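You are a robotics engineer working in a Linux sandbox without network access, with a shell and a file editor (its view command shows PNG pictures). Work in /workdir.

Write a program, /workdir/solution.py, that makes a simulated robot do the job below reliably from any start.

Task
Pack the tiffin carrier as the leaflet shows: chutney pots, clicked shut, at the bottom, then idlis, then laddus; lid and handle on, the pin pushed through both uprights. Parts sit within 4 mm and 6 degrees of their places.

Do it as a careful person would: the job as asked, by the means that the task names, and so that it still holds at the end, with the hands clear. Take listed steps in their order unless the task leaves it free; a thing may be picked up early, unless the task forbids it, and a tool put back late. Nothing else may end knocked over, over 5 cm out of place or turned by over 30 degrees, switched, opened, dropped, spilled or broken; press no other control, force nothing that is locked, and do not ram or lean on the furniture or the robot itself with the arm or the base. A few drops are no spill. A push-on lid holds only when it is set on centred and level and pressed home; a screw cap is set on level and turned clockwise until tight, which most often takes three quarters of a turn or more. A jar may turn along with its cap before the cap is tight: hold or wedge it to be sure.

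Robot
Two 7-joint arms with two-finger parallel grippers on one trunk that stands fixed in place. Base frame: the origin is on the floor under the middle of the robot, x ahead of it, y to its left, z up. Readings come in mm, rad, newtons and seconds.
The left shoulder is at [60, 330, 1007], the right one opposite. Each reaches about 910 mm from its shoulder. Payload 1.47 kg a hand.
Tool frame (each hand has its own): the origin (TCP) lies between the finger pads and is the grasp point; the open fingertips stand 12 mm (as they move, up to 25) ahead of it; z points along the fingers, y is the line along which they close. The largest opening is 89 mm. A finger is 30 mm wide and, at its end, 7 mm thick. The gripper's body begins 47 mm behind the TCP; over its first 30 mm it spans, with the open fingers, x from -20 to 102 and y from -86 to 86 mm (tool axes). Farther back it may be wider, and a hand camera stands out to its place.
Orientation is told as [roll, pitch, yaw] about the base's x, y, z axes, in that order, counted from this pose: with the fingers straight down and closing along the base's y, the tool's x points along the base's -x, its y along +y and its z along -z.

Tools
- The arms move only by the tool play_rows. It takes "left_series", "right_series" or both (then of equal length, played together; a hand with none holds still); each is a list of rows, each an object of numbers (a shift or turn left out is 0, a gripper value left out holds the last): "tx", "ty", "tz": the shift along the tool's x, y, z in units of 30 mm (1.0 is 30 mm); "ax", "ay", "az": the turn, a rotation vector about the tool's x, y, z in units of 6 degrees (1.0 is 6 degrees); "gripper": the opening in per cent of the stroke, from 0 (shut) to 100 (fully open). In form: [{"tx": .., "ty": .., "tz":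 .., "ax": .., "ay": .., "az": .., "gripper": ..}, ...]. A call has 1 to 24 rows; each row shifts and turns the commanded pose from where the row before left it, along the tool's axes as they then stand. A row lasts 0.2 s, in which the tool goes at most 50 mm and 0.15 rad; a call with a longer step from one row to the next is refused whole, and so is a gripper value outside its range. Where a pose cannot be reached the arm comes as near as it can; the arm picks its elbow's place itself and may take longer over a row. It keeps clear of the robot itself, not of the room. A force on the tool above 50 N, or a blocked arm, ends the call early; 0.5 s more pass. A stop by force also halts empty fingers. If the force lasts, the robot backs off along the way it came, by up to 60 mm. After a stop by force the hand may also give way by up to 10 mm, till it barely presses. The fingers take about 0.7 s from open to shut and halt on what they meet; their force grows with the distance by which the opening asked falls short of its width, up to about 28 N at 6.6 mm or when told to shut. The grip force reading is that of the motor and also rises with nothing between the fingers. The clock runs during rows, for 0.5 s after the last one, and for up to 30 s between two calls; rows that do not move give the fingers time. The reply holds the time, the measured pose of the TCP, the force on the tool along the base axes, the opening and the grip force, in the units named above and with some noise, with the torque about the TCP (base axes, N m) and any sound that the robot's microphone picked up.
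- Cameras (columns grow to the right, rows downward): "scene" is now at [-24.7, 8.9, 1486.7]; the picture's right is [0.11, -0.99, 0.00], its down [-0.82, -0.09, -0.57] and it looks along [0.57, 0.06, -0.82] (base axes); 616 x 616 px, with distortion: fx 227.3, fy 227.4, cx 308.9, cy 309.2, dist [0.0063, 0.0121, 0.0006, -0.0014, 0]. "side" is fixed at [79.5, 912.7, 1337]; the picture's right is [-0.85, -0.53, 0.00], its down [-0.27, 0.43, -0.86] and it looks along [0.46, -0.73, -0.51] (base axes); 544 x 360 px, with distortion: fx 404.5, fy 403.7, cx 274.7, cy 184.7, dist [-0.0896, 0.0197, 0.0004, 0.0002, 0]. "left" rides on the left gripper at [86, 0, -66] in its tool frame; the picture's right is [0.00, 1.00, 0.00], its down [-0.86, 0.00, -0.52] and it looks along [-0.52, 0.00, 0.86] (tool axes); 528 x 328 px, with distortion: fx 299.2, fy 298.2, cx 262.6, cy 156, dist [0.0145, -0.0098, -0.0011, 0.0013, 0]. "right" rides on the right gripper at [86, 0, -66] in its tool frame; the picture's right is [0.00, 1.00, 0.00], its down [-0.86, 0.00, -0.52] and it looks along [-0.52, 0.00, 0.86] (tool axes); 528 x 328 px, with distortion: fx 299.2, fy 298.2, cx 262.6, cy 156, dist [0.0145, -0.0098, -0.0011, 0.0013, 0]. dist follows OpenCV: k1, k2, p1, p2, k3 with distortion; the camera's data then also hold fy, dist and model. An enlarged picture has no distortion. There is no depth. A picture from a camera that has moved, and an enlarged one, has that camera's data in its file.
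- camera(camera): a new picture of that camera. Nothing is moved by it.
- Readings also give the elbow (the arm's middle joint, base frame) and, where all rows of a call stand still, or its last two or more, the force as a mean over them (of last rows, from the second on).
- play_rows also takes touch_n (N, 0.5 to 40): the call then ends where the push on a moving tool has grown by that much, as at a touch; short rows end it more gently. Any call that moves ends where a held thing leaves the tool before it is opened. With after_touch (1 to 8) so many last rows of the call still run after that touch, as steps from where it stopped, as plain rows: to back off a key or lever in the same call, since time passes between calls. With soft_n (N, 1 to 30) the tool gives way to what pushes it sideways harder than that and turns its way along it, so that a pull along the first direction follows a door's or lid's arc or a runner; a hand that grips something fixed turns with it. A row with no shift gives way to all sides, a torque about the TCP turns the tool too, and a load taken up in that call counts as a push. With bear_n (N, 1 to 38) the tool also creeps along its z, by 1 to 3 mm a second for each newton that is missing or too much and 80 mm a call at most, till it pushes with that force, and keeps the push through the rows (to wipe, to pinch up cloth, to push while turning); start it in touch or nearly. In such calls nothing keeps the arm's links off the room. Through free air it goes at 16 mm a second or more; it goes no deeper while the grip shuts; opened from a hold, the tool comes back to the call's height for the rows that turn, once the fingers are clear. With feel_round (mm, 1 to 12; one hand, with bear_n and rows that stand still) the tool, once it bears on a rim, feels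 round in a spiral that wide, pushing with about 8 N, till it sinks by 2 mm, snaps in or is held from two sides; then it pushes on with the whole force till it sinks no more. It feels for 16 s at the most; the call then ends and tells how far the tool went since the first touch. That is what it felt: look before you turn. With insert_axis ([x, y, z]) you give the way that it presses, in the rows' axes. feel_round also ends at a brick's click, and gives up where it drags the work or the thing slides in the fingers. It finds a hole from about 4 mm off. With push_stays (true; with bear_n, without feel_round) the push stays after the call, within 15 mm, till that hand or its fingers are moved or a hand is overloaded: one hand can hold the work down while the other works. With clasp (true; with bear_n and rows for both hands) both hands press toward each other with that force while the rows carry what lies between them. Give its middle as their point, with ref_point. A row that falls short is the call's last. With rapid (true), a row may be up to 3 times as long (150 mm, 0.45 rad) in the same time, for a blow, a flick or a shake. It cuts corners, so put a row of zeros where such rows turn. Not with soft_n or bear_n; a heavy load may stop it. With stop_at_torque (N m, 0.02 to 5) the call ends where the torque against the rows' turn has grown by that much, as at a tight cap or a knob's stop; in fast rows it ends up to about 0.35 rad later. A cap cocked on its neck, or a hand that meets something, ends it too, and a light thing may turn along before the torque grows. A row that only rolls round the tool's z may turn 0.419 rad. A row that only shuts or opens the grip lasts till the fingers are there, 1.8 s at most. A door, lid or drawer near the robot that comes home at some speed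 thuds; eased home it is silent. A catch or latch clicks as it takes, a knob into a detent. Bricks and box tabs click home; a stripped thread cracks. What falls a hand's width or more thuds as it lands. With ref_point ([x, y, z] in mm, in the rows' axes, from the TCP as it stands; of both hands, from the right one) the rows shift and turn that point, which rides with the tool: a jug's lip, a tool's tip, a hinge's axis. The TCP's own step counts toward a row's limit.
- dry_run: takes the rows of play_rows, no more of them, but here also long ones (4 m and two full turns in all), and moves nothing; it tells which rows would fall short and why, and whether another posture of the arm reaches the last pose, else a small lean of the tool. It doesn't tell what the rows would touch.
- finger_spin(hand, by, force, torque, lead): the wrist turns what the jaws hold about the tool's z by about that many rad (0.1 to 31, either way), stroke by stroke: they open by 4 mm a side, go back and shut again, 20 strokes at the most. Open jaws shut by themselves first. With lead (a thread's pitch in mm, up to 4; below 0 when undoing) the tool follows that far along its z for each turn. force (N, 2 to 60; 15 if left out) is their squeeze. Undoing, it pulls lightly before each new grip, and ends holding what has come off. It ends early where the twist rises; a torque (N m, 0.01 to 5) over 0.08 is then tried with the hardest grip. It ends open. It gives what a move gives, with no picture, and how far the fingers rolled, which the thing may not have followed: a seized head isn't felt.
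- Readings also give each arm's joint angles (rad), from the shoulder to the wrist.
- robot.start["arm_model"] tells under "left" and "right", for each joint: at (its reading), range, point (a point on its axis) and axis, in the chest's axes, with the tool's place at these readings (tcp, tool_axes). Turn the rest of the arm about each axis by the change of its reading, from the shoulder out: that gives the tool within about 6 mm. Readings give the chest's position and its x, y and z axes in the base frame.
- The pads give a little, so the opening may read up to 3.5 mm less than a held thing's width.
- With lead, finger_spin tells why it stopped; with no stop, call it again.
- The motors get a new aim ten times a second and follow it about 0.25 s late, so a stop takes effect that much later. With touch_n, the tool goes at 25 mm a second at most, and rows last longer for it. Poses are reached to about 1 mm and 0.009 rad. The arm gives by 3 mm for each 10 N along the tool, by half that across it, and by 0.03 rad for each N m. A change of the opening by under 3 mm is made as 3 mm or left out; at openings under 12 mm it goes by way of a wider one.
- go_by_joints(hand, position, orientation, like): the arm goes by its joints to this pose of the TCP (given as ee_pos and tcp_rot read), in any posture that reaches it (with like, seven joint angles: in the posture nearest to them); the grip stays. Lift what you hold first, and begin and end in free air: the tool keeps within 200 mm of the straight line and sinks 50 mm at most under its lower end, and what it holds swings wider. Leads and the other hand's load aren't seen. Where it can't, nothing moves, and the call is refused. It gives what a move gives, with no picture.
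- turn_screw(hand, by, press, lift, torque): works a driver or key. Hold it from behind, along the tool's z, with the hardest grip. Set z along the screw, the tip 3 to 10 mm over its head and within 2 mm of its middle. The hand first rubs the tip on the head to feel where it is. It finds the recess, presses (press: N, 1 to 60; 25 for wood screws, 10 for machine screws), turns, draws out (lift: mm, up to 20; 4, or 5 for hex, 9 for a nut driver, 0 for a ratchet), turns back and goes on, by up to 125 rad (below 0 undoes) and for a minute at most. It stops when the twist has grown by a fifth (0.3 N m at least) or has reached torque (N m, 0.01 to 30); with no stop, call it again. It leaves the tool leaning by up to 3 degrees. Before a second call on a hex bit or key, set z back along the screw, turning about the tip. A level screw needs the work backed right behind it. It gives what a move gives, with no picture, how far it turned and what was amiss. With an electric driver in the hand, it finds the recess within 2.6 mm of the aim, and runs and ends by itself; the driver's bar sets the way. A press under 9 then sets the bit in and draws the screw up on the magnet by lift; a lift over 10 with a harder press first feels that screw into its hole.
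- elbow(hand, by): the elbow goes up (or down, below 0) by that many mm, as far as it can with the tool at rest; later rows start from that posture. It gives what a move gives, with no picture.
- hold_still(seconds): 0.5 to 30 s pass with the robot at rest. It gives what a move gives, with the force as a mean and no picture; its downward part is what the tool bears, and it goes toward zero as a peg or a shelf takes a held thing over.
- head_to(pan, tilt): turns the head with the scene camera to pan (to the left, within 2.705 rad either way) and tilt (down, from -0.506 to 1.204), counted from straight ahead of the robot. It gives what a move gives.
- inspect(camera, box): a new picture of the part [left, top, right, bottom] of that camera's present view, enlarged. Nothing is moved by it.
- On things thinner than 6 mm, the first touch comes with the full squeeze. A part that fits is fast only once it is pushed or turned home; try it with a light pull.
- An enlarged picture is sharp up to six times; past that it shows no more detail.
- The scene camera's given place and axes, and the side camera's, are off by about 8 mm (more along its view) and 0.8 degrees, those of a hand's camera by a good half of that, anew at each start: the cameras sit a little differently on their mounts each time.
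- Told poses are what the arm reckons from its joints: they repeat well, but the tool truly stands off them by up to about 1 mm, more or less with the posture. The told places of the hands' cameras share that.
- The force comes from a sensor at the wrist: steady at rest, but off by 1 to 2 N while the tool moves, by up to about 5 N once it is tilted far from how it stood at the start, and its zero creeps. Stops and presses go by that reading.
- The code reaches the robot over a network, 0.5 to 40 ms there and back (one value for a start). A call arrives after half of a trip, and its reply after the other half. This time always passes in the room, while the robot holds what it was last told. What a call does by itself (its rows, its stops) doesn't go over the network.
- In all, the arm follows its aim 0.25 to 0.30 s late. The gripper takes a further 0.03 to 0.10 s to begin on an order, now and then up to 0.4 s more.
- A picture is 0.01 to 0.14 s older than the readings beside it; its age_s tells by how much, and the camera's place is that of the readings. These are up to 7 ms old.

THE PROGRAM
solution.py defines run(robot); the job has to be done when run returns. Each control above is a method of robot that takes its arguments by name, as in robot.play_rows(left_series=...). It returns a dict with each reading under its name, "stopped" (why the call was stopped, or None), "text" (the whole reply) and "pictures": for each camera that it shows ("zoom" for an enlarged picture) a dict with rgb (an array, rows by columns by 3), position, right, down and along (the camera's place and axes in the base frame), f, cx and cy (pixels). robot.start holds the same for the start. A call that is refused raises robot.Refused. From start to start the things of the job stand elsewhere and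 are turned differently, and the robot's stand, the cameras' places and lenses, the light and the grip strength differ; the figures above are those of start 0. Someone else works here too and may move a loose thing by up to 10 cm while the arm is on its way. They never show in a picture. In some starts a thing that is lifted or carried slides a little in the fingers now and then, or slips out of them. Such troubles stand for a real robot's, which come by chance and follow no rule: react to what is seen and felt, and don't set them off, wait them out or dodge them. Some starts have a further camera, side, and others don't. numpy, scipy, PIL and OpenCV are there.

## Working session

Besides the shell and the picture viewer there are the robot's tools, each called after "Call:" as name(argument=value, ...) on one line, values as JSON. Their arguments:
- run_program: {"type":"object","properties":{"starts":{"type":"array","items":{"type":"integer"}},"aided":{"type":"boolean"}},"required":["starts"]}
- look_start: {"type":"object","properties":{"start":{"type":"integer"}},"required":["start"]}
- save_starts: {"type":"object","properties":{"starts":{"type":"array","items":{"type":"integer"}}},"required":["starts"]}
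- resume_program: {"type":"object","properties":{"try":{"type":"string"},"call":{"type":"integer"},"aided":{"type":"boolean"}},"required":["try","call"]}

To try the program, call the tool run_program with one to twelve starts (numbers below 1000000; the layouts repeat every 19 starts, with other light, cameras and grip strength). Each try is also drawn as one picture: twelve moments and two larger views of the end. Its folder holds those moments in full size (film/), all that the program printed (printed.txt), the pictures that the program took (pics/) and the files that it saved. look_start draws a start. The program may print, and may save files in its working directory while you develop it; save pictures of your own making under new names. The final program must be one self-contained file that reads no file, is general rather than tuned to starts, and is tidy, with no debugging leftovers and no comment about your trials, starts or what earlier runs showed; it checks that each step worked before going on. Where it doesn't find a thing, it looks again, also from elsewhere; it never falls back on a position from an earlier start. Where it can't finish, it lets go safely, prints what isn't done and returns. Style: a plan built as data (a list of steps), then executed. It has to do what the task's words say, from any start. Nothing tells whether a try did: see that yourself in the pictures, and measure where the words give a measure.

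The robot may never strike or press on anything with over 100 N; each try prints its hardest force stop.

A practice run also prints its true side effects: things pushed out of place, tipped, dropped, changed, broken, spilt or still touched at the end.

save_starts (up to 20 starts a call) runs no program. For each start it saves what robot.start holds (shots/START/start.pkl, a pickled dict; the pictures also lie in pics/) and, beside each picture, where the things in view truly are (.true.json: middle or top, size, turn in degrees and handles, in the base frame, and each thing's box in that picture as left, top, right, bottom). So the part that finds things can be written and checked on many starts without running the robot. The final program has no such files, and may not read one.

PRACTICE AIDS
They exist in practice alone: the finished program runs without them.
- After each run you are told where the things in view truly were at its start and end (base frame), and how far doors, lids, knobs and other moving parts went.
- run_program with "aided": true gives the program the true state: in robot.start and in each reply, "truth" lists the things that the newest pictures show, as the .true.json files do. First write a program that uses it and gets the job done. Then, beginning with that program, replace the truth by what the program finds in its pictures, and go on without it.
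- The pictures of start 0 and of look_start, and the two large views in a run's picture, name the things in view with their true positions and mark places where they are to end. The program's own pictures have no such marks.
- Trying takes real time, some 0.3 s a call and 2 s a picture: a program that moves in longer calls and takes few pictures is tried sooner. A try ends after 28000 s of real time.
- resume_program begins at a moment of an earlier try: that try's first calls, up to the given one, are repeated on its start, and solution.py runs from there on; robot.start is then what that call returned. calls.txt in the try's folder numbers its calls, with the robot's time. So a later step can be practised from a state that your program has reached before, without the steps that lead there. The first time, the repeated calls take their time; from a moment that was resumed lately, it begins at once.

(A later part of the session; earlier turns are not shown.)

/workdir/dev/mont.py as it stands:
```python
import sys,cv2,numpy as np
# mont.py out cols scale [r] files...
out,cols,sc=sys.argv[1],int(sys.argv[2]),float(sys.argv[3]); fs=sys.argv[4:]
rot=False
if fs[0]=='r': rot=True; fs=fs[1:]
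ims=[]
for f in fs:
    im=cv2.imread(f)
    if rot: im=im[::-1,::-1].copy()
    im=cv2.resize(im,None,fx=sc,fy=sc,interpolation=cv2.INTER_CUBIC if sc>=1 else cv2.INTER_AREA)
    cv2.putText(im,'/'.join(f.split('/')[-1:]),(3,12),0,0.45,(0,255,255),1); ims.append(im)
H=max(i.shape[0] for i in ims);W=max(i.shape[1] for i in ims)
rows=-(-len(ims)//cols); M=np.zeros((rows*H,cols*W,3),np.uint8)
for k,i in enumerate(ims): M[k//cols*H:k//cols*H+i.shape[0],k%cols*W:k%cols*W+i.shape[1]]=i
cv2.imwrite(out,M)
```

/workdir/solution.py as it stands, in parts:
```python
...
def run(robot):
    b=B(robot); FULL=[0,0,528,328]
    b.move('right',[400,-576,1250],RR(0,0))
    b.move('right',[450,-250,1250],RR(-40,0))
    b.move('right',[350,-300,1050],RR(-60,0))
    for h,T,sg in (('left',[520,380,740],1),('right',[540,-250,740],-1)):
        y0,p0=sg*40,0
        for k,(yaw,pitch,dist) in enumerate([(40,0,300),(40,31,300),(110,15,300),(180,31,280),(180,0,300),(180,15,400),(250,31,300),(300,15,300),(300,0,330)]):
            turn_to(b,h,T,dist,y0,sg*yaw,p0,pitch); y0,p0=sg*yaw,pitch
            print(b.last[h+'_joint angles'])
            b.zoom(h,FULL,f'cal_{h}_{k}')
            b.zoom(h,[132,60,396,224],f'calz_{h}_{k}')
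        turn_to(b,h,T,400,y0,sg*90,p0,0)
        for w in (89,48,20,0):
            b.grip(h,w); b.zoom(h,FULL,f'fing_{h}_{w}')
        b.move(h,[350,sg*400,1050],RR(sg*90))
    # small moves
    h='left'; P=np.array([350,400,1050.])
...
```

Call:
run_program(starts=[0])

```text
start 0: the program ran to its end; ended at 92 s after 117 calls; force stops 0; side effects: none; picture: runs/005_start0/film.png
truly, at the start (base frame, mm): tiffin carrier frame middle [632.0, 66.0, 830.0], turned -94.0 degrees; tiffin tin middle [727.0, 236.0, 764.0], turned -114.0 degrees; tiffin tin middle [700.0, 453.0, 764.0], turned -94.0 degrees; tiffin tin middle [532.0, 516.0, 764.0], turned 103.0 degrees; green chutney pot middle [510.0, 304.0, 755.0], turned 73.0 degrees; small idli middle [739.0, -88.0, 755.0], turned -74.0 degrees; boondi laddu middle [670.0, -113.0, 761.0], turned -74.0 degrees; green chutney pot middle [536.0, 184.0, 755.0], turned 71.0 degrees; small idli middle [760.0, -162.0, 755.0], turned -74.0 degrees; boondi laddu middle [690.0, -182.0, 761.0], turned -74.0 degrees; green chutney pot middle [498.0, 87.0, 755.0], turned -150.0 degrees; small idli middle [782.0, -236.0, 755.0], turned -74.0 degrees; boondi laddu middle [710.0, -251.0, 761.0], turned -74.0 degrees; tiffin lid middle [482.0, -44.0, 749.0], turned 0.0 degrees; tiffin handle middle [455.0, -383.0, 769.0], turned -8.0 degrees; tiffin locking pin middle [496.0, -232.0, 756.0], turned -169.0 degrees
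truly, at the end (base frame, mm): tiffin carrier frame middle [632.0, 66.0, 830.0], turned -94.0 degrees; tiffin tin middle [727.0, 236.0, 764.0], turned -114.0 degrees; tiffin tin middle [700.0, 453.0, 764.0], turned -94.0 degrees; tiffin tin middle [532.0, 516.0, 764.0], turned 103.0 degrees; green chutney pot middle [510.0, 304.0, 755.0], turned 73.0 degrees; small idli middle [739.0, -88.0, 755.0], turned -74.0 degrees; boondi laddu middle [670.0, -113.0, 761.0], turned -74.0 degrees; green chutney pot middle [536.0, 184.0, 755.0], turned 71.0 degrees; small idli middle [760.0, -162.0, 755.0], turned -74.0 degrees; boondi laddu middle [690.0, -182.0, 761.0], turned -74.0 degrees; green chutney pot middle [498.0, 87.0, 755.0], turned -150.0 degrees; small idli middle [782.0, -236.0, 755.0], turned -74.0 degrees; boondi laddu middle [710.0, -251.0, 761.0], turned -74.0 degrees; tiffin lid middle [482.0, -44.0, 749.0], turned 0.0 degrees; tiffin handle middle [455.0, -383.0, 769.0], turned -8.0 degrees; tiffin locking pin middle [496.0, -232.0, 756.0], turned -169.0 degrees
7  134.6] 105.88 F [0.5, 0.1, 0.0] w 88.8 t 47.8
move right [ 653.6 -208.7 1016.4] err [-157.7 -179.9  132.6] 105.92 F [0.1, 0.2, 0.3] w 88.8 t 50.2
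move right [ 540.  -129.2 1016.4] err [  62.8 -172.9  133.2] 105.91 F [-0.1, 0.2, 0.4] w 88.8 t 52.5
grip right 89 88.8 0.0 [0.0, -0.3, 0.0]
grip right 48 47.5 0.0 [-0.1, -0.1, 0.1]
grip right 20 19.6 0.0 [0.0, -0.1, -0.1]
grip right 0 0.0 22.5 [-0.1, -0.1, 0.0]
move right [ 350 -400 1050] err [ 45.  354.7 138.8] 106.02 F [0.2, -0.4, 0.2] w 0.0 t 58.6
move left [ 350.3  400.  1050. ] err [0.9 0.3 0.5] 0.06 F [0.1, 0.1, -0.1] w 0.0 t 60.1
move left [ 350.6  400.  1050. ] err [0.6 0.3 0.5] 0.06 F [0.0, -0.1, -0.1] w 0.0 t 60.9
move left [ 350.9  400.  1050. ] err [0.3 0.3 0.5] 0.06 F [-0.1, 0.0, -0.1] w 0.0 t 61.6
move left [ 350.6  400.  1050. ] err [0.6 0.3 0.5] 0.06 F [-0.1, 0.3, 0.0] w 0.0 t 62.4
move left [ 350.3  400.  1050. ] err [0.9 0.3 0.5] 0.06 F [0.1, 0.2, 0.0] w 0.0 t 63.1
move left [ 350.3  400.5 1050. ] err [0.6 0.8 0.6] 0.06 F [-0.1, 0.1, -0.1] w 0.0 t 63.9
move left [ 350.3  401.  1050. ] err [0.6 0.2 0.6] 0.06 F [0.0, 0.2, -0.1] w 0.0 t 64.6
move left [ 350.3  400.5 1050. ] err [0.6 0.7 0.6] 0.06 F [0.0, 0.2, -0.1] w 0.0 t 65.3
move left [ 350.3  400.5 1050.5] err [0.6 0.7 0.1] 0.06 F [0.1, 0.3, -0.1] w 0.0 t 66.1
move left [ 350.3  400.5 1051. ] err [0.5 0.8 0.5] 0.06 F [0.2, 0.3, -0.2] w 0.0 t 66.8
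move left [ 350.3  400.5 1050.5] err [ 0.6  0.9 -0.2] 0.01 F [-0.1, 0.2, -0.1] w 0.0 t 67.6
move left [ 350.3  400.5 1050.5] err [ 0.6  0.9 -0.1] 0.06 F [0.0, 0.3, -0.1] w 0.0 t 68.3
move left [ 350.3  400.5 1050.5] err [ 0.6  0.9 -0.1] 0.06 F [0.0, 0.3, 0.1] w 0.0 t 69.1
move right [ 450 -150 1000] err [157.6 -57.8 134.5] 105.8 F [0.8, 0.2, 0.2] w 0.0 t 71.0
[ 450.           79.15394503 1078.94223062]
move left [ 450  250 1080] err [0.4 0.8 0.7] 0.31 F [-0.3, 0.2, 0.2] w 0.0 t 74.0
move left [ 450  250 1080] err [0.1 0.8 1.4] 0.19 F [-0.2, 0.1, 0.4] w 0.0 t 76.9
move left [ 450.   129.2 1078.8] err [1.  1.  1.8] 0.39 F [0.2, -0.2, 0.4] w 0.0 t 79.1
grip left 89 88.8 0.1 [0.3, -0.3, 0.5]
move right [ 450 -150 1000] err [157.3 -59.6 134.5] 106.03 F [0.0, -0.3, 0.4] w 0.0 t 81.2
grip right 89 88.8 0.1 [0.0, -0.2, 0.1]
grip right 48 48.0 0.1 [0.2, -0.2, 0.2]
grip right 6 6.0 0.1 [0.0, -0.1, 0.1]
move right [ 450 -150 1000] err [157.4 -59.8 134. ] 106.09 F [0.1, -0.3, 0.1] w 6.0 t 88.0
grip right 89 88.8 0.1 [0.0, -0.4, 0.2]
grip right 48 48.4 0.1 [0.2, -0.1, 0.2]
grip right 6 6.8 0.1 [0.1, -0.2, 0.3]
```

```bash
cd /workdir/runs/005_start0; head -56 printed.txt | cut -c1-130
```

```text
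move right [ 400 -576 1250] err [ 0.3 -0.2  0.1] 0.17 F [0.5, 0.2, -0.4] w 88.8 t 1.0
move right [ 450 -250 1250] err [ -1.2 -10.5  -0.6] 1.33 F [-0.2, -0.1, 0.2] w 88.8 t 3.8
move right [ 350 -300 1050] err [ -0.8 -12.4  -0.2] 1.51 F [0.1, 0.2, 0.1] w 88.8 t 5.7
move left [467.  335.6 930.8] err [ 0.1  0.2 -0.5] 0.32 F [0.1, 0.1, 0.1] w 88.8 t 7.6
[0.438, -0.178, -0.435, 2.325, -0.091, 0.983, -2.381]
move left [549.9 405.1 939.2] err [-0.1  0.7 -0.2] 0.01 F [-0.2, 0.3, 0.3] w 88.8 t 9.1
[0.108, 0.585, -0.525, 1.384, 0.433, 1.775, -2.889]
move left [525.9 363.7 942.2] err [ 0.2 -0.4  0.3] 0.14 F [0.5, 0.0, 0.0] w 88.8 t 11.5
[0.443, -0.016, -0.62, 2.155, 0.304, 0.974, -1.564]
move left [480.9 380.  919.2] err [ 0.1 -0.2 -0.3] 0.24 F [0.2, -0.1, -0.2] w 88.8 t 13.9
[0.052, -0.353, -0.194, 2.777, 0.04, 0.173, -0.185]
move left [589.1 380.  930.8] err [0.4 0.2 0.2] 0.16 F [0.0, 0.0, 0.0] w 88.8 t 15.4
[0.051, 0.237, -0.159, 1.854, 0.042, 1.052, -0.122]
move left [ 565.2  380.  1038.3] err [-0.5  0.9  0.6] 0.3 F [0.2, -0.3, 0.0] w 88.8 t 16.8
[0.054, -0.106, -0.159, 2.032, 0.017, 0.951, -0.113]
move left [506.7 343.3 939.2] err [ 0.4  0.4 -0.1] 0.28 F [0.2, 0.3, 0.1] w 88.8 t 19.2
[-0.035, -0.096, 0.22, 2.311, -0.653, 0.937, 1.81]
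move left [511.3 395.1 942.2] err [-0.   0.4  0.4] 0.41 F [-0.1, -0.1, 0.1] w 88.8 t 21.2
[-0.141, 0.07, 0.106, 2.023, -0.251, 1.185, 2.175]
move left [477.7 453.3 956.5] err [0.2 0.5 0. ] 0.26 F [0.3, 0.0, 0.2] w 88.8 t 22.3
[-0.264, -0.098, -0.026, 2.182, 0.002, 1.058, 1.808]
move left [ 597.7  472.6 1016.4] err [0.1 1.  0.9] 0.2 F [-0.1, 0.6, 0.4] w 88.8 t 24.7
move left [ 633.6  338.7 1016.4] err [0.6 0.1 0.2] 0.14 F [0.2, 0.3, 0.0] w 88.8 t 27.1
move left [ 520.   259.2 1016.4] err [ 0.4  0.7 -0.2] 0.06 F [0.9, 0.1, -0.6] w 88.8 t 29.4
grip left 89 88.8 0.2 [0.2, 0.1, -0.1]
grip left 48 48.4 0.0 [0.2, 0.4, -0.1]
grip left 20 20.4 0.0 [0.2, 0.3, 0.0]
grip left 0 0.0 20.4 [0.2, 0.3, 0.1]
move left [ 350  400 1050] err [1.1 0.2 0.8] 0.15 F [0.5, 0.2, 0.0] w 0.0 t 35.6
move right [ 487.  -205.6  930.8] err [-31.2 -30.4  24. ] 2.32 F [0.0, -0.1, 0.0] w 88.8 t 37.2
[-2.047, -2.019, 0.667, 2.124, 1.553, 2.55, 3.058]
move right [ 569.9 -275.1  939.2] err [-34.7 -33.   23.2] 2.15 F [-0.4, 0.0, -0.1] w 88.8 t 38.6
[-2.492, -1.52, 1.063, 1.421, 1.541, 2.628, 3.058]
move right [ 545.9 -233.7  942.2] err [-10.9 -74.6  20.1] 69.55 F [-0.3, 0.0, 0.0] w 88.8 t 39.4
[-2.489, -1.524, 1.059, 1.429, 1.541, 2.627, 3.056]
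move right [ 500.9 -250.   919.2] err [ 34.  -58.3  43. ] 137.92 F [-0.2, 0.0, 0.0] w 88.8 t 40.2
[-2.489, -1.524, 1.059, 1.429, 1.541, 2.627, 3.056]
move right [ 609.1 -250.   930.8] err [-153.8   13.3   42.9] 137.6 F [0.3, -0.2, 0.2] w 88.8 t 41.6
[-1.927, -1.855, 0.771, 2.093, 1.421, 2.402, 3.056]
move right [ 585.2 -250.  1038.3] err [-111.3   -1.4   43.7] 137.85 F [0.3, -0.2, -0.7] w 88.8 t 42.8
[-2.192, -1.405, 0.798, 1.588, 1.285, 2.592, 3.042]
move right [ 526.7 -213.3  939.2] err [-52.2 -42.  137.1] 156.33 F [0.3, -0.7, -0.7] w 88.8 t 43.6
[-2.288, -1.499, 0.707, 1.611, 1.388, 2.704, 3.061]
move right [ 531.3 -265.1  942.2] err [-56.9   9.8 134.1] 106.09 F [0.1, 0.0, -0.1] w 88.8 t 44.4
[-2.288, -1.497, 0.709, 1.611, 1.388, 2.704, 3.061]
move right [ 497.7 -323.3  956.5] err [-70.1 116.3 135.4] 106.01 F [0.1, -0.3, -0.4] w 88.8 t 45.4
[-2.124, -1.667, 0.459, 1.812, 1.321, 2.679, 3.061]
move right [ 617.7 -342.6 1016.4] err [-241.2   24.7  134.6] 105.88 F [0.5, 0.1, 0.0] w 88.8 t 47.8
move right [ 653.6 -208.7 1016.4] err [-157.7 -179.9  132.6] 105.92 F [0.1, 0.2, 0.3] w 88.8 t 50.2
move right [ 540.  -129.2 1016.4] err [  62.8 -172.9  133.2] 105.91 F [-0.1, 0.2, 0.4] w 88.8 t 52.5
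grip right 89 88.8 0.0 [0.0, -0.3, 0.0]
grip right 48 47.5 0.0 [-0.1, -0.1, 0.1]
grip right 20 19.6 0.0 [0.0, -0.1, -0.1]
grip right 0 0.0 22.5 [-0.1, -0.1, 0.0]
move right [ 350 -400 1050] err [ 45.  354.7 138.8] 106.02 F [0.2, -0.4, 0.2] w 0.0 t 58.6
move left [ 350.3  400.  1050. ] err [0.9 0.3 0.5] 0.06 F [0.1, 0.1, -0.1] w 0.0 t 60.1
```

```bash
cd /workdir; cat > dev/cal1.py <<'EOF'
import numpy as np,cv2,pickle,sys,time
from scipy.spatial.transform import Rotation as Rot
from scipy.optimize import least_squares
def load(f): return pickle.load(open(f+'.pkl','rb'))
def RC(p):
    R=np.array([p['right'],p['down'],p['along']]).T; u,s,v=np.linalg.svd(R); return u@v,np.array(p['position'],float)
def corr(p,x):
    R,C=RC(p); return R@Rot.from_rotvec(x[3:6]/300).as_matrix(),C+R@x[:3]
def proj(p,x,P):
    R,C=corr(p,x); d=(P-C)@R; return np.stack([p['cx']+p['f']*d[...,0]/d[...,2],p['cy']+p['f']*d[...,1]/d[...,2]],-1)
def back(p,x,uv,z,fs=1,dc=(0,0)):
    R,C=corr(p,x); k=p['f']/299.2; d=np.c_[(uv[:,0]-p['cx']-dc[0]*k)/p['f']/fs,(uv[:,1]-p['cy']-dc[1]*k)/p['f']/fs,np.ones(len(uv))]@R.T
    return C+d*((z-C[2])/d[:,2])[:,None]
def rect(p,x,T,half=200,res=1.0):
    g=np.arange(-half,half,res); X,Y=np.meshgrid(T[0]+g,T[1]+g); uv=proj(p,x,np.stack([X,Y,0*X+740+x[6]],-1)).astype(np.float32)
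    im=cv2.remap(p['rgb'].astype(np.float32),uv[...,0],uv[...,1],cv2.INTER_LINEAR)
    r,gg,b=im[...,0]+1,im[...,1]+1,im[...,2]+1
    m=(gg>1.12*r)&(gg>1.02*b)&(b>0.6*gg)&(gg>25)
    m=cv2.erode(cv2.morphologyEx(m.astype(np.uint8),cv2.MORPH_CLOSE,np.ones((3,3))),np.ones((7,7))).astype(np.float32)
    L=np.log(im.sum(-1)+3); bl=lambda s:cv2.GaussianBlur(L*m,(0,0),s)/(cv2.GaussianBlur(m,(0,0),s)+1e-3)
    return np.clip(bl(0.9)-bl(4),-.06,.06)*m,m
def matches(ps,x,T,S):
    rs=[rect(p,x,T) for p in ps]; out=[];h=22
    for i in range(len(ps)):
        for j in range(i+1,len(ps)):
            A=[];Bq=[]
            for v in range(45,356,30):
                for u in range(45,356,30):
                    if min(rs[i][1][v-h:v+h+1,u-h:u+h+1].mean(),rs[j][1][v-h:v+h+1,u-h:u+h+1].mean())<.9: continue
                    c=cv2.matchTemplate(rs[j][0][v-h-S:v+h+S+1,u-h-S:u+h+S+1],rs[i][0][v-h:v+h+1,u-h:u+h+1],cv2.TM_CCOEFF_NORMED)
                    _,mx,_,(a,b)=cv2.minMaxLoc(c)
                    if mx<.4 or min(a,b)==0 or max(a,b)==2*S: continue
                    da=.5*(c[b,a-1]-c[b,a+1])/(c[b,a-1]-2*mx+c[b,a+1]); db=.5*(c[b-1,a]-c[b+1,a])/(c[b-1,a]-2*mx+c[b+1,a])
                    P=np.array([T[0]-200+u,T[1]-200+v,740+x[6]]); A.append(P); Bq.append(P+[a+da-S,b+db-S,0])
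            if len(A)>3: out.append((i,j,proj(ps[i],x,np.array(A)),proj(ps[j],x,np.array(Bq))))
    return out,rs
def solve(ps,M,x0,free):
    def res(y):
        x=x0.copy(); x[free]=y
        return np.concatenate([(back(ps[i],x,a,740+x[6],1+x[7]/300,x[8:10])-back(ps[j],x,b,740+x[6],1+x[7]/300,x[8:10]))[:,:2].ravel() for i,j,a,b in M])
    r=least_squares(res,x0[free],loss='cauchy',f_scale=.5); x=x0.copy(); x[free]=r.x
    return x,r.fun
if __name__=='__main__':
    np.set_printoptions(precision=2,suppress=True,linewidth=150)
    D='runs/005_start0/'; T=[520,380]
    for nm in ('cal','calz'):
        ps=[load(D+f'{nm}_left_{k}') for k in range(9)]; x=np.zeros(10)
        for S in (20,4):
            t=time.time(); M,rs=matches(ps,x,T,S); x,f=solve(ps,M,x,list(range(7))); print(nm,x,len(f)//2,np.median(abs(f)),time.time()-t)
        x2,f=solve(ps,M,x,list(range(10))); print(' free f',x2,np.median(abs(f)))
        for i,j,a,b in M[:8]:
            e=back(ps[i],x,a,740+x[6])-back(ps[j],x,b,740+x[6]); print(i,j,len(a),np.median(e,0)[:2],np.median(abs(e-np.median(e,0))[:,:2]).round(2))
        for sub in ([0,3,4,7],[1,4,8],[0,2,4,5],[2,3,5,6,8]):
            print(sub,solve(ps,[m for m in M if m[0] in sub and m[1] in sub],x,list(range(7)))[0])
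        if nm=='cal': cv2.imwrite('/tmp/a.png',np.hstack([np.clip(128+rs[k][0]*2000,0,255) for k in (0,1,3,5)]))
EOF
python3 dev/cal1.py; python3 dev/mont.py /tmp/b.png 2 1.4 runs/005_start0/fing_left_{89,48,20,0}.png
```

```text
cal [ 4.04 -5.49  1.66  0.62  0.42  1.04  0.11  0.    0.    0.  ] 2116 0.2402926191233803 2.2375402450561523
cal [ 4.04 -5.48  1.71  0.61  0.42  1.25  0.13  0.    0.    0.  ] 2157 0.22954293723029195 1.1689579486846924
 free f [ 4.08 -5.66  1.34  1.38  0.7   1.02  0.2  -0.52  0.32 -0.95] 0.22633980777558804
0 1 69 [ 0.78 -0.22] 0.17
0 2 63 [ 0.35 -0.07] 0.13
0 3 61 [ 0.72 -0.44] 0.19
0 4 55 [0.18 0.05] 0.1
0 5 66 [ 0.37 -0.22] 0.13
0 6 63 [ 0.48 -0.28] 0.07
0 7 61 [ 0.14 -0.26] 0.09
0 8 61 [ 0.39 -0.23] 0.15
[0, 3, 4, 7] [ 3.51 -6.4  -1.43  0.33  1.04  0.42 -0.88  0.    0.    0.  ]
[1, 4, 8] [ 3.55 -5.22  1.07  0.78  0.66  0.63  0.11  0.    0.    0.  ]
[0, 2, 4, 5] [ 3.12 -6.07  2.6   0.49  1.26  0.22 -0.56  0.    0.    0.  ]
[2, 3, 5, 6, 8] [ 4.34 -5.68  0.8   0.48  0.19  0.88  0.08  0.    0.    0.  ]
calz [ 3.86 -5.19  2.2   1.27  0.33 -0.15  0.03  0.    0.    0.  ] 700 0.16775104021448328 1.2916264533996582
calz [ 3.87 -5.12  2.6   1.32  0.33  0.48  0.03  0.    0.    0.  ] 650 0.15697587794741708 0.79768967628479
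 free f [ 3.76 -5.05  2.63  0.78  0.93  0.05 -0.06  7.84  0.63  0.47] 0.14752193247369405
0 1 20 [ 0.26 -0.01] 0.06
0 2 17 [ 0.25 -0.06] 0.07
0 3 15 [ 0.46 -0.32] 0.09
0 4 15 [0.15 0.13] 0.04
0 5 22 [ 0.21 -0.13] 0.04
0 6 21 [ 0.39 -0.21] 0.03
0 7 18 [-0.01 -0.24] 0.05
0 8 18 [ 0.12 -0.13] 0.05
[0, 3, 4, 7] [ 5.5  -5.01 14.59  1.44 -1.47  5.09 -0.56  0.    0.    0.  ]
[1, 4, 8] [ 3.43 -5.75  1.82  0.68  0.64  0.33  0.04  0.    0.    0.  ]
[0, 2, 4, 5] [ 3.03 -5.75  2.82  1.07  1.12 -0.07 -0.47  0.    0.    0.  ]
[2, 3, 5, 6, 8] [ 4.28 -5.35  1.55  1.13 -0.02  0.31  0.05  0.    0.    0.  ][ WARN:0@4.210] global loadsave.cpp:1063 imwrite_ Unsupported depth image for selected encoder is fallbacked to CV_8U.
```

View /tmp/a.png

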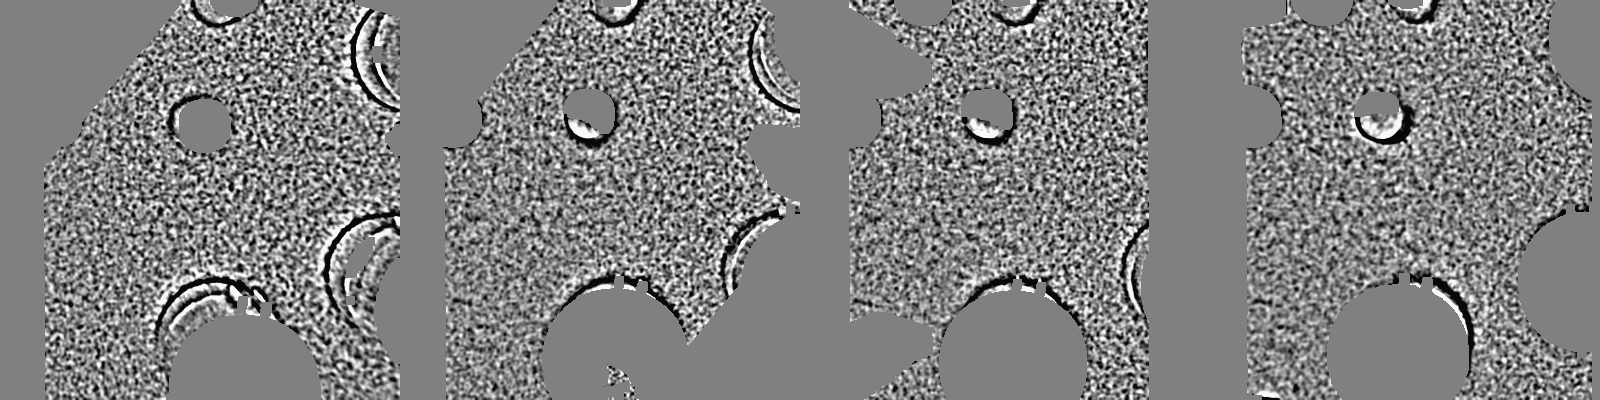

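View /tmp/b.png

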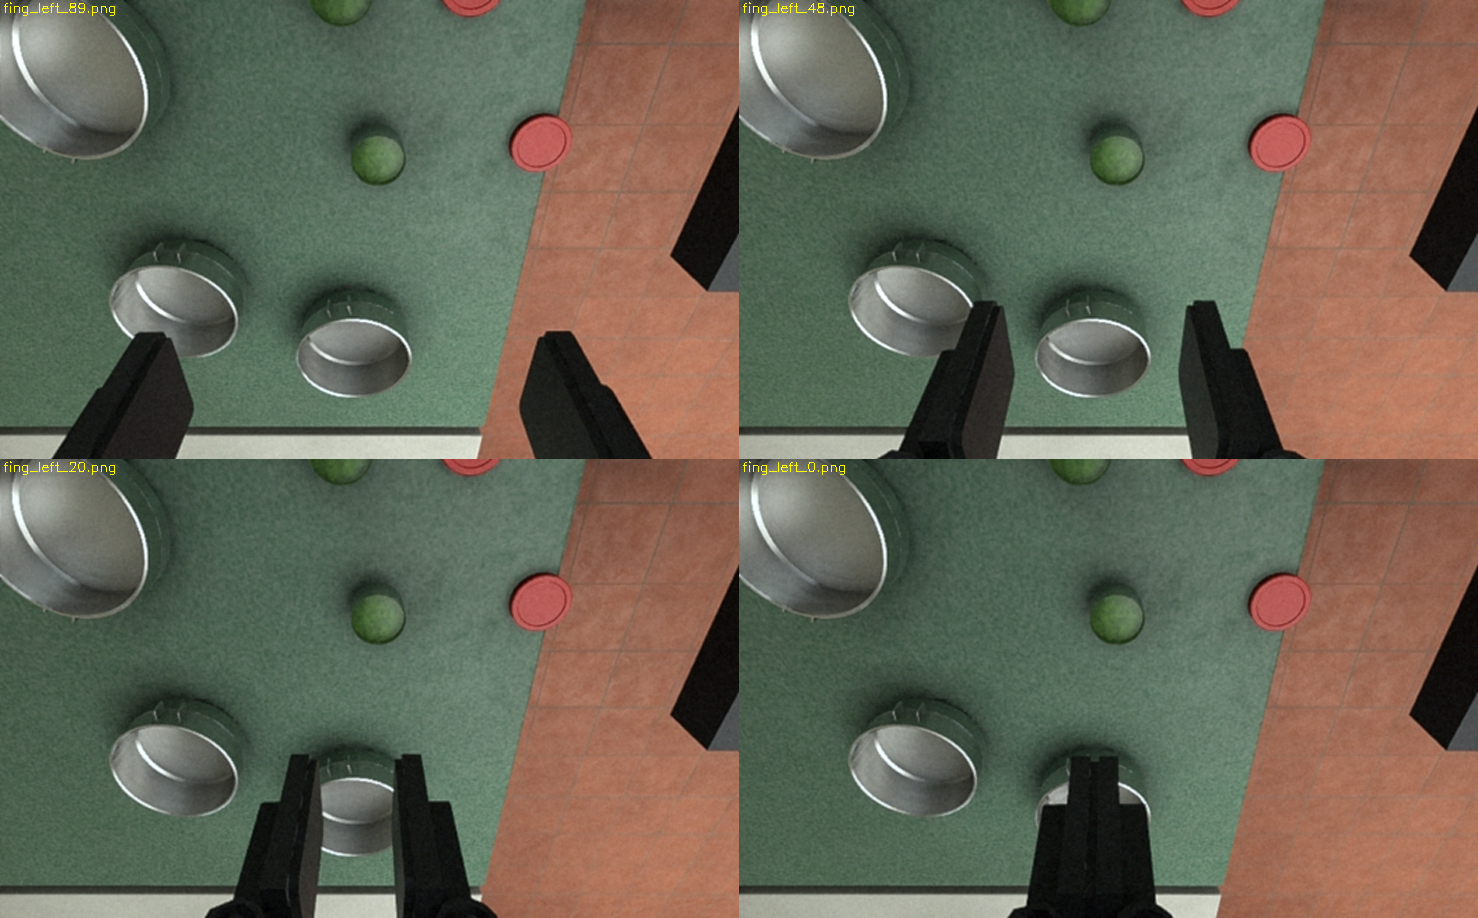

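```bash
mkdir -p /workdir/src; cd /workdir; cat > src/a_base.py <<'EOF'
"""Packs a tiffin carrier as its leaflet shows.

The head camera surveys the table, the hand cameras (calibrated on the table's speckle) measure
each part, and a list of steps is carried out, each checked by sight and by touch.
Units are mm, degrees and newtons, in the robot's base frame unless something else is said.
"""
import itertools
from dataclasses import dataclass, field

import cv2
import numpy as np
from scipy.optimize import least_squares
from scipy.spatial.transform import Rotation


class Trouble(Exception):
    """A step did not go as it should."""


# ---------------------------------------------------------------- geometry

UP = np.array([0.0, 0.0, 1.0])
FINGERS_DOWN = np.diag([-1.0, 1.0, -1.0])


def wrap(angle, period=360.0):
    return (angle + period / 2) % period - period / 2


def heading(angle):
    return np.array([np.cos(np.radians(angle)), np.sin(np.radians(angle)), 0.0])


def bearing(vector):
    return np.degrees(np.arctan2(vector[1], vector[0]))


def unit(vector):
    return vector / np.linalg.norm(vector, axis=-1, keepdims=True)


def apart(a, b):
    """Distance between two places as seen from above."""
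    return float(np.hypot(a[0] - b[0], a[1] - b[1]))


def turned(yaw=0.0, pitch=0.0, roll=0.0):
    return Rotation.from_euler("xyz", [roll, pitch, yaw], degrees=True).as_matrix()


@dataclass
class Pose:
    """A place p and axes R (columns). `a * b` chains poses, `a(points)` carries points over."""
    p: np.ndarray
    R: np.ndarray = field(default_factory=lambda: np.eye(3))

    def __post_init__(self):
        self.p = np.array(self.p, float)

    def __mul__(self, other):
        return Pose(self.p + self.R @ other.p, self.R @ other.R)

    def __call__(self, points):
        return self.p + np.asarray(points, float) @ self.R.T

    def inverse(self):
        return Pose(-self.R.T @ self.p, self.R.T)

    def shifted(self, by):
        return Pose(self.p + by, self.R)

    def raised(self, by):
        return self.shifted(by * UP)

    def angle_to(self, other):
        return np.degrees(Rotation.from_matrix(self.R.T @ other.R).magnitude())

    @property
    def yaw(self):
        return bearing(self.R[:, 0])

    @property
    def tilt(self):
        return np.degrees(np.arccos(min(1.0, abs(self.R[2, 2]))))


def standing(place, yaw=0.0):
    """Pose of a thing that stands upright."""
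    return Pose(place, turned(yaw))


def tool_pose(place, yaw, lean=0.0, roll=0.0):
    """Fingers down and turned by yaw; a positive lean lifts the hand camera."""
    return Pose(place, turned(yaw, lean, roll) @ FINGERS_DOWN)


def tool_angles(pose):
    """Yaw, lean and roll of a tool pose."""
    return Rotation.from_matrix(pose.R @ FINGERS_DOWN).as_euler("xyz", degrees=True)[::-1]


# ---------------------------------------------------------------- the hand and the arm

STROKE = 88.9
LENS = np.array([86.0, 0.0, -66.0])            # the hand camera in the tool frame
GAZE = np.array([-0.517, 0.0, 0.856])
UPPER_ARM, FOREARM, FOREARM_CRANK = 297.7, 351.2, 12.75
WRIST_BACK, WRIST_SIDE = 247.0, 76.0


def tip_ahead(opening):
    """How far the fingertips stand ahead of the TCP; the fingers swing on 55 mm links."""
    return np.sqrt(55.0 ** 2 - (opening / 2 - 9.0) ** 2) - 30.0


def viewpoint(target, distance, yaw, lean):
    """The tool pose whose camera looks at target from that distance."""
    pose = tool_pose(target, yaw, lean)
    return pose.shifted(-pose.R @ (LENS + distance * GAZE))


class Arm:
    """One arm: what it can reach, and its moves."""

    def __init__(self, robot, readings, side):
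        self.robot, self.readings, self.side = robot, readings, side
        model = robot.start["arm_model"][side]
        chest = Pose(readings["chest position"], np.array(readings["chest axes"]).T)
        self.shoulder = chest(model["point"][1])
        self.sense = np.sign(model["axis"][6][2])
        self.aim = self.pose
        self.opening = self.width

    def reading(self, name):
        return np.array(self.readings[f"{self.side}_{name}"], float)

    @property
    def pose(self):
        roll, pitch, yaw = np.degrees(self.reading("tcp_rot"))
        return tool_pose(self.reading("ee_pos"), yaw, pitch, roll)

    @property
    def width(self):
        return float(self.reading("width"))

    @property
    def squeeze(self):
        return float(self.reading("gripper_force"))

    def twist(self, pose):
        """The tool's yaw counted from the middle of the last joint's range."""
        return wrap(tool_angles(pose)[0] - bearing(pose.p - self.shoulder) - 180.0)

    def slack(self, pose):
        """How easily the arm reaches a pose with its elbow up: below 0 it does not."""
        z = pose.R[:, 2]
        hub = pose.p - WRIST_BACK * z - self.shoulder
        out = unit(hub * [1, 1, 0])
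        ahead = unit(out - (out @ z) * z)
        wrist = hub - WRIST_SIDE * ahead
        span = np.linalg.norm(wrist)
        stretch = UPPER_ARM + FOREARM - span - 8.0
        fold = span - 175.0
        if min(stretch, fold) < 0:
            return min(stretch, fold)
        corner = np.arccos((span ** 2 + FOREARM ** 2 - UPPER_ARM ** 2) / (2 * span * FOREARM))
        slope = np.arcsin(wrist[2] / span) - corner - np.radians(FOREARM_CRANK)
        forearm = np.cos(slope) * out + np.sin(slope) * UP
        bend = np.degrees(np.arctan2(forearm @ ahead, forearm @ z))
        skew = np.degrees(np.arctan2(forearm @ np.cross(z, ahead), abs(forearm @ ahead) + 0.2))
        last = np.degrees(np.arctan2(pose.R[:, 0] @ np.cross(z, ahead), pose.R[:, 0] @ ahead))
        return min(stretch, fold, 2 * (bend - 8.0), 2 * (45.0 - abs(skew)),
                   2 * (158.0 - abs(last) - 0.5 * abs(skew)))

    def between(self, start, goal, parts, twist=None):
        """Poses along the straight way, turning so that the last joint stays within its range."""
        first, last = tool_angles(start), tool_angles(goal)
        twist = self.twist(start) if twist is None else twist
        swing = wrap(bearing(goal.p - self.shoulder) - bearing(start.p - self.shoulder))
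        turn = self.twist(goal) - twist + swing
        change = np.array([turn, last[1] - first[1], last[2] - first[2]])
        fractions = parts(np.linalg.norm(goal.p - start.p), np.linalg.norm(change))
        return [tool_pose(start.p + s * (goal.p - start.p), *(first + s * change)) for s in fractions]

    def call(self, control, **arguments):
        reply = getattr(self.robot, control)(**arguments)
        self.readings.update(reply)
        return reply

    def play(self, rows, **options):
        return self.call("play_rows", **{f"{self.side}_series": rows}, **options)

    def follow(self, poses, opening=None, **options):
        """Goes through the poses, one a row. Returns why it stopped early, or None."""
        for first in range(0, len(poses), 24):
            batch, rows, start = poses[first:first + 24], [], self.aim
            for before, after in zip([start] + batch, batch):
                step = before.inverse() * after
                turn = Rotation.from_matrix(step.R).as_rotvec(degrees=True)
                values = map(float, [*(step.p / 30.0), *(turn / 6.0)])
                rows.append(dict(zip(("tx", "ty", "tz", "ax", "ay", "az"), values)))
            if opening is not None:
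                rows[0]["gripper"] = float(np.clip(100.0 * opening / STROKE, 0, 100))
                self.opening = opening
            stopped = self.play(rows, **options)["stopped"]
            self.aim, now = batch[-1], self.pose
            if stopped and "row's line" in stopped:
                way = unit(self.aim.p - start.p + 1e-9)
                self.aim = Pose(start.p + way * (way @ (now.p - start.p)), self.aim.R)
            elif stopped:
                self.aim = now
            if np.linalg.norm(now.p - self.aim.p) > 4.5 or now.angle_to(self.aim) > 2.0:
                self.aim = now
                stopped = stopped or "the arm fell short"
            if stopped:
                return stopped
        return None

    def line(self, goal, speed=200.0, opening=None, **options):
        """Goes straight to a pose, starting and ending gently. Returns why it stopped, or None."""
        def eased(distance, angle):
            count = int(np.ceil(max(distance / (0.2 * speed), angle / min(7.8, speed / 18.0), 1.0)))
            steps = np.ones(count) if count < 3 else np.array([0.4, 0.8] + [1.0] * (count - 2) + [0.8, 0.4])
            return np.cumsum(steps) / steps.sum()

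        joint = self.sense * np.degrees(self.reading("joint angles")[6])
        twist = joint + wrap(self.twist(self.aim) - joint)
        return self.follow(self.between(self.aim, goal, eased, twist), opening, **options)

    def go(self, goal, speed=200.0, opening=None, **options):
        """A straight move that is expected to meet nothing."""
        stopped = self.line(goal, speed, opening, **options)
        if stopped:
            raise Trouble(f"the {self.side} hand was stopped on its way: {stopped}")

    def settle(self, goal, within=0.3):
        """Works off the joints' dead band until the tool reads the goal."""
        for _ in range(5):
            now = self.pose
            if np.linalg.norm(now.p - goal.p) < within and now.angle_to(goal) < 0.25:
                return
            aim = Pose(self.aim.p + goal.p - now.p, goal.R @ now.R.T @ self.aim.R)
            if np.linalg.norm(aim.p - goal.p) > 2.5 or aim.angle_to(goal) > 1.2 or self.follow([aim]):
                return

    def grip(self, opening):
        self.opening = opening
        return self.play([{"gripper": float(np.clip(100.0 * opening / STROKE, 0, 100))}])

    def force(self):
        """The mean force on the tool at rest."""
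        self.call("hold_still", seconds=0.5)
        return self.reading("force")


# ---------------------------------------------------------------- pictures

class View:
    """An undistorted picture with its camera's pose (x right, y down, z along)."""

    def __init__(self, picture, mounting=None):
        u, _, v = np.linalg.svd(np.array([picture["right"], picture["down"], picture["along"]], float).T)
        self.told = Pose(picture["position"], u @ v)
        self.camera = self.told * mounting if mounting else self.told
        self.f, self.centre = picture["f"], np.array([picture["cx"], picture["cy"]])
        self.rgb = np.asarray(picture["rgb"], np.float32)

    def pixels(self, points):
        local = (np.asarray(points, float) - self.camera.p) @ self.camera.R
        return self.centre + self.f * local[..., :2] / np.maximum(local[..., 2:], 1.0)

    def on_plane(self, pixels, z):
        """Where the rays through these pixels meet the level plane at height z."""
        flat = (np.asarray(pixels, float) - self.centre) / self.f
        rays = np.concatenate([flat, np.ones_like(flat[..., :1])], -1) @ self.camera.R.T
        return self.camera.p + rays * (z - self.camera.p[2]) / rays[..., 2:]

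    def from_above(self, chart, z):
        """The picture redrawn on a chart, true for what lies at height z; black where unseen."""
        where = self.pixels(chart.grid(z)).astype(np.float32)
        grain = chart.scale * self.f / np.linalg.norm(self.camera.p - chart.place(np.array(chart.shape[::-1]) / 2, z))
        source = cv2.GaussianBlur(self.rgb, (0, 0), 0.4 * grain) if grain > 1.3 else self.rgb
        return cv2.remap(source, where[..., 0], where[..., 1], cv2.INTER_LINEAR)


class Chart:
    """A grid over the table: columns run along x, rows along y."""

    def __init__(self, low, high, scale):
        self.low, self.scale = np.array(low[:2], float), scale
        self.shape = tuple(np.ceil((np.array(high[:2]) - self.low) / scale).astype(int)[::-1])

    @staticmethod
    def around(place, radius, scale):
        return Chart(np.array(place[:2]) - radius, np.array(place[:2]) + radius, scale)

    def place(self, cell, z):
        flat = self.low + self.scale * np.asarray(cell, float)
        return np.concatenate([flat, np.full_like(flat[..., :1], z)], -1)

    def cell(self, place):
        return (np.asarray(place, float)[..., :2] - self.low) / self.scale

    def grid(self, z):
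        return self.place(np.dstack(np.meshgrid(np.arange(self.shape[1]), np.arange(self.shape[0]))), z)


def disc_kernel(radius):
    size = 2 * int(round(radius)) + 1
    return cv2.getStructuringElement(cv2.MORPH_ELLIPSE, (size, size))


def greenish(image):
    """Where a picture shows the table's green."""
    red, green, blue = np.moveaxis(cv2.GaussianBlur(image, (0, 0), 1.0), -1, 0)
    return (green > 1.08 * red) & (green > 0.98 * blue) & (blue > 0.55 * green) & (green > 18)


# ---------------------------------------------------------------- calibration

def speckle(view, chart, z):
    """The table's fine texture from above, and where it is seen."""
    image = view.from_above(chart, z)
    seen = cv2.morphologyEx(greenish(image).astype(np.uint8), cv2.MORPH_CLOSE, disc_kernel(1))
    seen = cv2.erode(seen, disc_kernel(3)).astype(np.float32)
    light = np.log(image.sum(-1) + 3.0) * seen

    def mean(sigma):
        return cv2.GaussianBlur(light, (0, 0), sigma) / (cv2.GaussianBlur(seen, (0, 0), sigma) + 1e-3)

    return np.clip(mean(0.9) - mean(4.0), -0.05, 0.05) * seen, seen


def same_spots(first, second, reach, half=22):
    """Pairs of chart cells at which two speckle images show the same patch."""
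    pairs, edge = [], half + reach
    for row, column in itertools.product(*(range(edge, n - edge, 32) for n in first[0].shape)):
        patch = np.s_[row - half:row + half + 1, column - half:column + half + 1]
        if min(first[1][patch].mean(), second[1][patch].mean()) < 0.9:
            continue
        field_ = second[0][row - edge:row + edge + 1, column - edge:column + edge + 1]
        match = cv2.matchTemplate(field_, first[0][patch], cv2.TM_CCOEFF_NORMED)
        _, best, _, (u, v) = cv2.minMaxLoc(match)
        if best > 0.35 and 0 < min(u, v) and max(u, v) < 2 * reach:
            below = np.array([match[v, u - 1], match[v - 1, u]])
            above = np.array([match[v, u + 1], match[v + 1, u]])
            peak = np.array([u, v]) + 0.5 * (below - above) / (below - 2 * best + above)
            pairs.append([[column, row], peak - reach + [column, row]])
    return np.array(pairs, float).reshape(-1, 2, 2)


def nudge(values, lever):
    """A small pose change from six numbers in mm: a shift, and a turn as felt at that lever."""
    return Pose(values[:3], Rotation.from_rotvec(np.asarray(values[3:6]) / lever).as_matrix())


def calibrate(views, target):
    """How a hand camera sits on its mount, and the table's height, from views of one spot."""
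    chart, guess = Chart.around(target, 230.0, 1.15), np.zeros(7)

    def apply(values):
        for view in views:
            view.camera = view.told * nudge(values, 300.0)
        return target[2] + values[6]

    def misfit(values):
        z = apply(values)
        gaps = [(a.on_plane(here, z) - b.on_plane(there, z))[:, :2].ravel() for a, b, here, there in links]
        return np.concatenate(gaps + [values / 10.0])

    for reach in (26, 4):
        height, links = apply(guess), []
        textures = [speckle(view, chart, height) for view in views]
        for i, j in itertools.combinations(range(len(views)), 2):
            spots = chart.place(same_spots(textures[i], textures[j], reach), height)
            if len(spots) > 3:
                links.append((views[i], views[j], views[i].pixels(spots[:, 0]), views[j].pixels(spots[:, 1])))
        if len(links) < len(views):
            raise Trouble("too little of the table was seen to calibrate a hand camera")
        for scale in (3.0, 0.7):
            guess = least_squares(misfit, guess, loss="cauchy", f_scale=scale).x
    if np.median(np.abs(misfit(guess))) > 0.8:
        raise Trouble("the views of the table do not agree")
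    return nudge(guess, 300.0), apply(guess)


class Eyes:
    """Takes enlarged pictures and corrects their camera's pose."""

    def __init__(self, robot):
        self.robot = robot
        self.lenses = robot.start["pictures"]
        self.mounting = {}

    def take(self, camera, box=None):
        rows, columns = self.lenses[camera]["rgb"].shape[:2]
        box = [0, 0, columns, rows] if box is None else [int(round(side)) for side in box]
        reply = self.robot.inspect(camera=camera, box=box)
        return View(reply["pictures"]["zoom"], self.mounting.get(camera))

    def frame_on(self, camera, where, points):
        """A picture that just holds the points, by the camera that stands at that pose."""
        lens = self.lenses[camera]
        size = np.array(lens["rgb"].shape[1::-1], float)
        local = where.inverse()(points)
        spots = np.array([lens["cx"], lens["cy"]]) + lens["f"] * local[:, :2] / np.maximum(local[:, 2:], 1.0)
        low, high = np.clip(spots.min(0), 0, size), np.clip(spots.max(0), 0, size)
        half = size * np.clip(((high - low) / size).max(), 1 / 6, 1.0) / 2
        middle = np.clip((low + high) / 2, half, size - half)
        return self.take(camera, [*(middle - half), *(middle + half)])

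    def hand_camera(self, arm):
        """The pose of an arm's camera now."""
        axes = np.column_stack([[0.0, 1.0, 0.0], np.cross(GAZE, [0.0, 1.0, 0.0]), GAZE])
        return arm.pose * Pose(LENS, axes) * self.mounting.get(arm.side, Pose([0, 0, 0]))

    def by_hand(self, arm, points=None):
        view = self.take(arm.side) if points is None else self.frame_on(arm.side, self.hand_camera(arm), points)
        view.tool, view.opening = arm.pose, arm.width
        return view
EOF
cat > dev/x5.py <<'EOF'
import pickle,time
def dump(name,v):
    cv2.imwrite(name+'.png',v.rgb[:,:,::-1].astype(np.uint8))
    pickle.dump(dict(rgb=v.rgb.astype(np.uint8),C=v.camera.p,R=v.camera.R,tC=v.told.p,tR=v.told.R,f=v.f,c=v.centre,tool=(v.tool.p,v.tool.R) if hasattr(v,'tool') else None,opening=getattr(v,'opening',None)),open(name+'.pkl','wb'))
def ball(P,r): return np.array(P,float)+r*np.vstack([np.eye(3),-np.eye(3)])
def run(robot):
    np.set_printoptions(precision=2,suppress=True,linewidth=150)
    rd=dict(robot.start); L=Arm(robot,rd,'left'); R=Arm(robot,rd,'right'); E=Eyes(robot)
    R.go(R.aim.raised(70)); R.go(tool_pose([400,-300,1240],60)); R.go(tool_pose([350,-300,1050],180))
    def rep(a,g): print(a.side,g.p,tool_angles(g),'err',a.pose.p-g.p,round(a.pose.angle_to(g),2),'slack',round(a.slack(g)),'tw',round(a.twist(g)),np.degrees(a.reading('joint angles')).round())
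    for a,T in ((L,[520,330,740]),(R,[520,-200,740])):
        vs=[]
        for yaw,lean,d in [(60,0,380),(60,20,370),(180,20,370),(180,-5,420),(300,20,370),(300,0,380)]:
            g=viewpoint(T,d,yaw,lean); a.go(g); rep(a,g); vs.append(E.take(a.side,[44,0,484,273])); dump(f'cal_{a.side}_{len(vs)}',vs[-1])
        t=time.time(); m,z=calibrate(vs,T); E.mounting[a.side]=m; print('CAL',m.p,Rotation.from_matrix(m.R).as_rotvec(degrees=True),z,time.time()-t)
        a.go(tool_pose([330,T[1]*1.4,1080],180))
    def shot(a,name,T,r,d,yaw,lean):
        g=viewpoint(T,d,yaw,lean)
        if apart(a.aim.p,g.p)>60:
            a.go(Pose([*a.aim.p[:2],max(1000,a.aim.p[2])],a.aim.R)); a.go(Pose([*g.p[:2],max(1000,g.p[2])],g.R))
        a.go(g); rep(a,g); dump(name,E.by_hand(a,ball(T,r)))
    shot(L,'tin1',[532,516,775],70,240,190,25)
    shot(L,'tin2',[532,516,770],62,240,100,-25)
    shot(L,'tin3',[532,516,770],62,240,190,-20)
    shot(L,'pot1',[510,304,760],30,240,190,10)
    shot(L,'pot2',[510,304,760],30,240,100,-25)
    shot(L,'fr1',[632,66,830],100,300,176,25)
    shot(L,'fr2',[632,66,830],100,300,176,0)
    shot(L,'fr3',[632,66,830],100,300,266,0)
    shot(L,'fr4',[636,128,900],28,220,266,-35)
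    shot(L,'fr5',[636,128,760],40,320,266,-25)
    L.go(tool_pose([450,400,1050],270))
    shot(R,'lid1',[482,-44,750],62,240,100,-25)
    shot(R,'lid2',[482,-44,750],62,240,190,15)
    shot(R,'pin1',[496,-232,756],60,240,190,20)
    shot(R,'han1',[455,-383,760],72,240,190,20)
    shot(R,'han2',[455,-383,770],50,240,262,-20)
    R.go(tool_pose([450,-150,1000],270))
    L.go(viewpoint([450,-150,1050],380,270,-59)); rep(L,L.aim)
    for yaw in (270,180):
        R.go(tool_pose([450,-150,1000],yaw))
        for w in (89,48,6):
            R.grip(w); v=E.by_hand(L,ball([450,-150,1070],115)); v.tool=R.pose; dump(f'g_{yaw}_{w}',v)
            if w==48: v=E.by_hand(L,ball([450,-150,1015],45)); v.tool=R.pose; dump(f'gz_{yaw}',v)
    g=tool_pose([350,-300,1050],120,10); R.go(g); rep(R,g)
    for k in range(4):
        g=g.shifted([7,-5,-3]); R.go(g); rep(R,g); n=rd['t']; R.settle(g); rep(R,g); print(rd['t']-n)
EOF
cat src/a_base.py dev/x5.py > solution.py; python3 -c "import solution"
```

```text
(no output)
```

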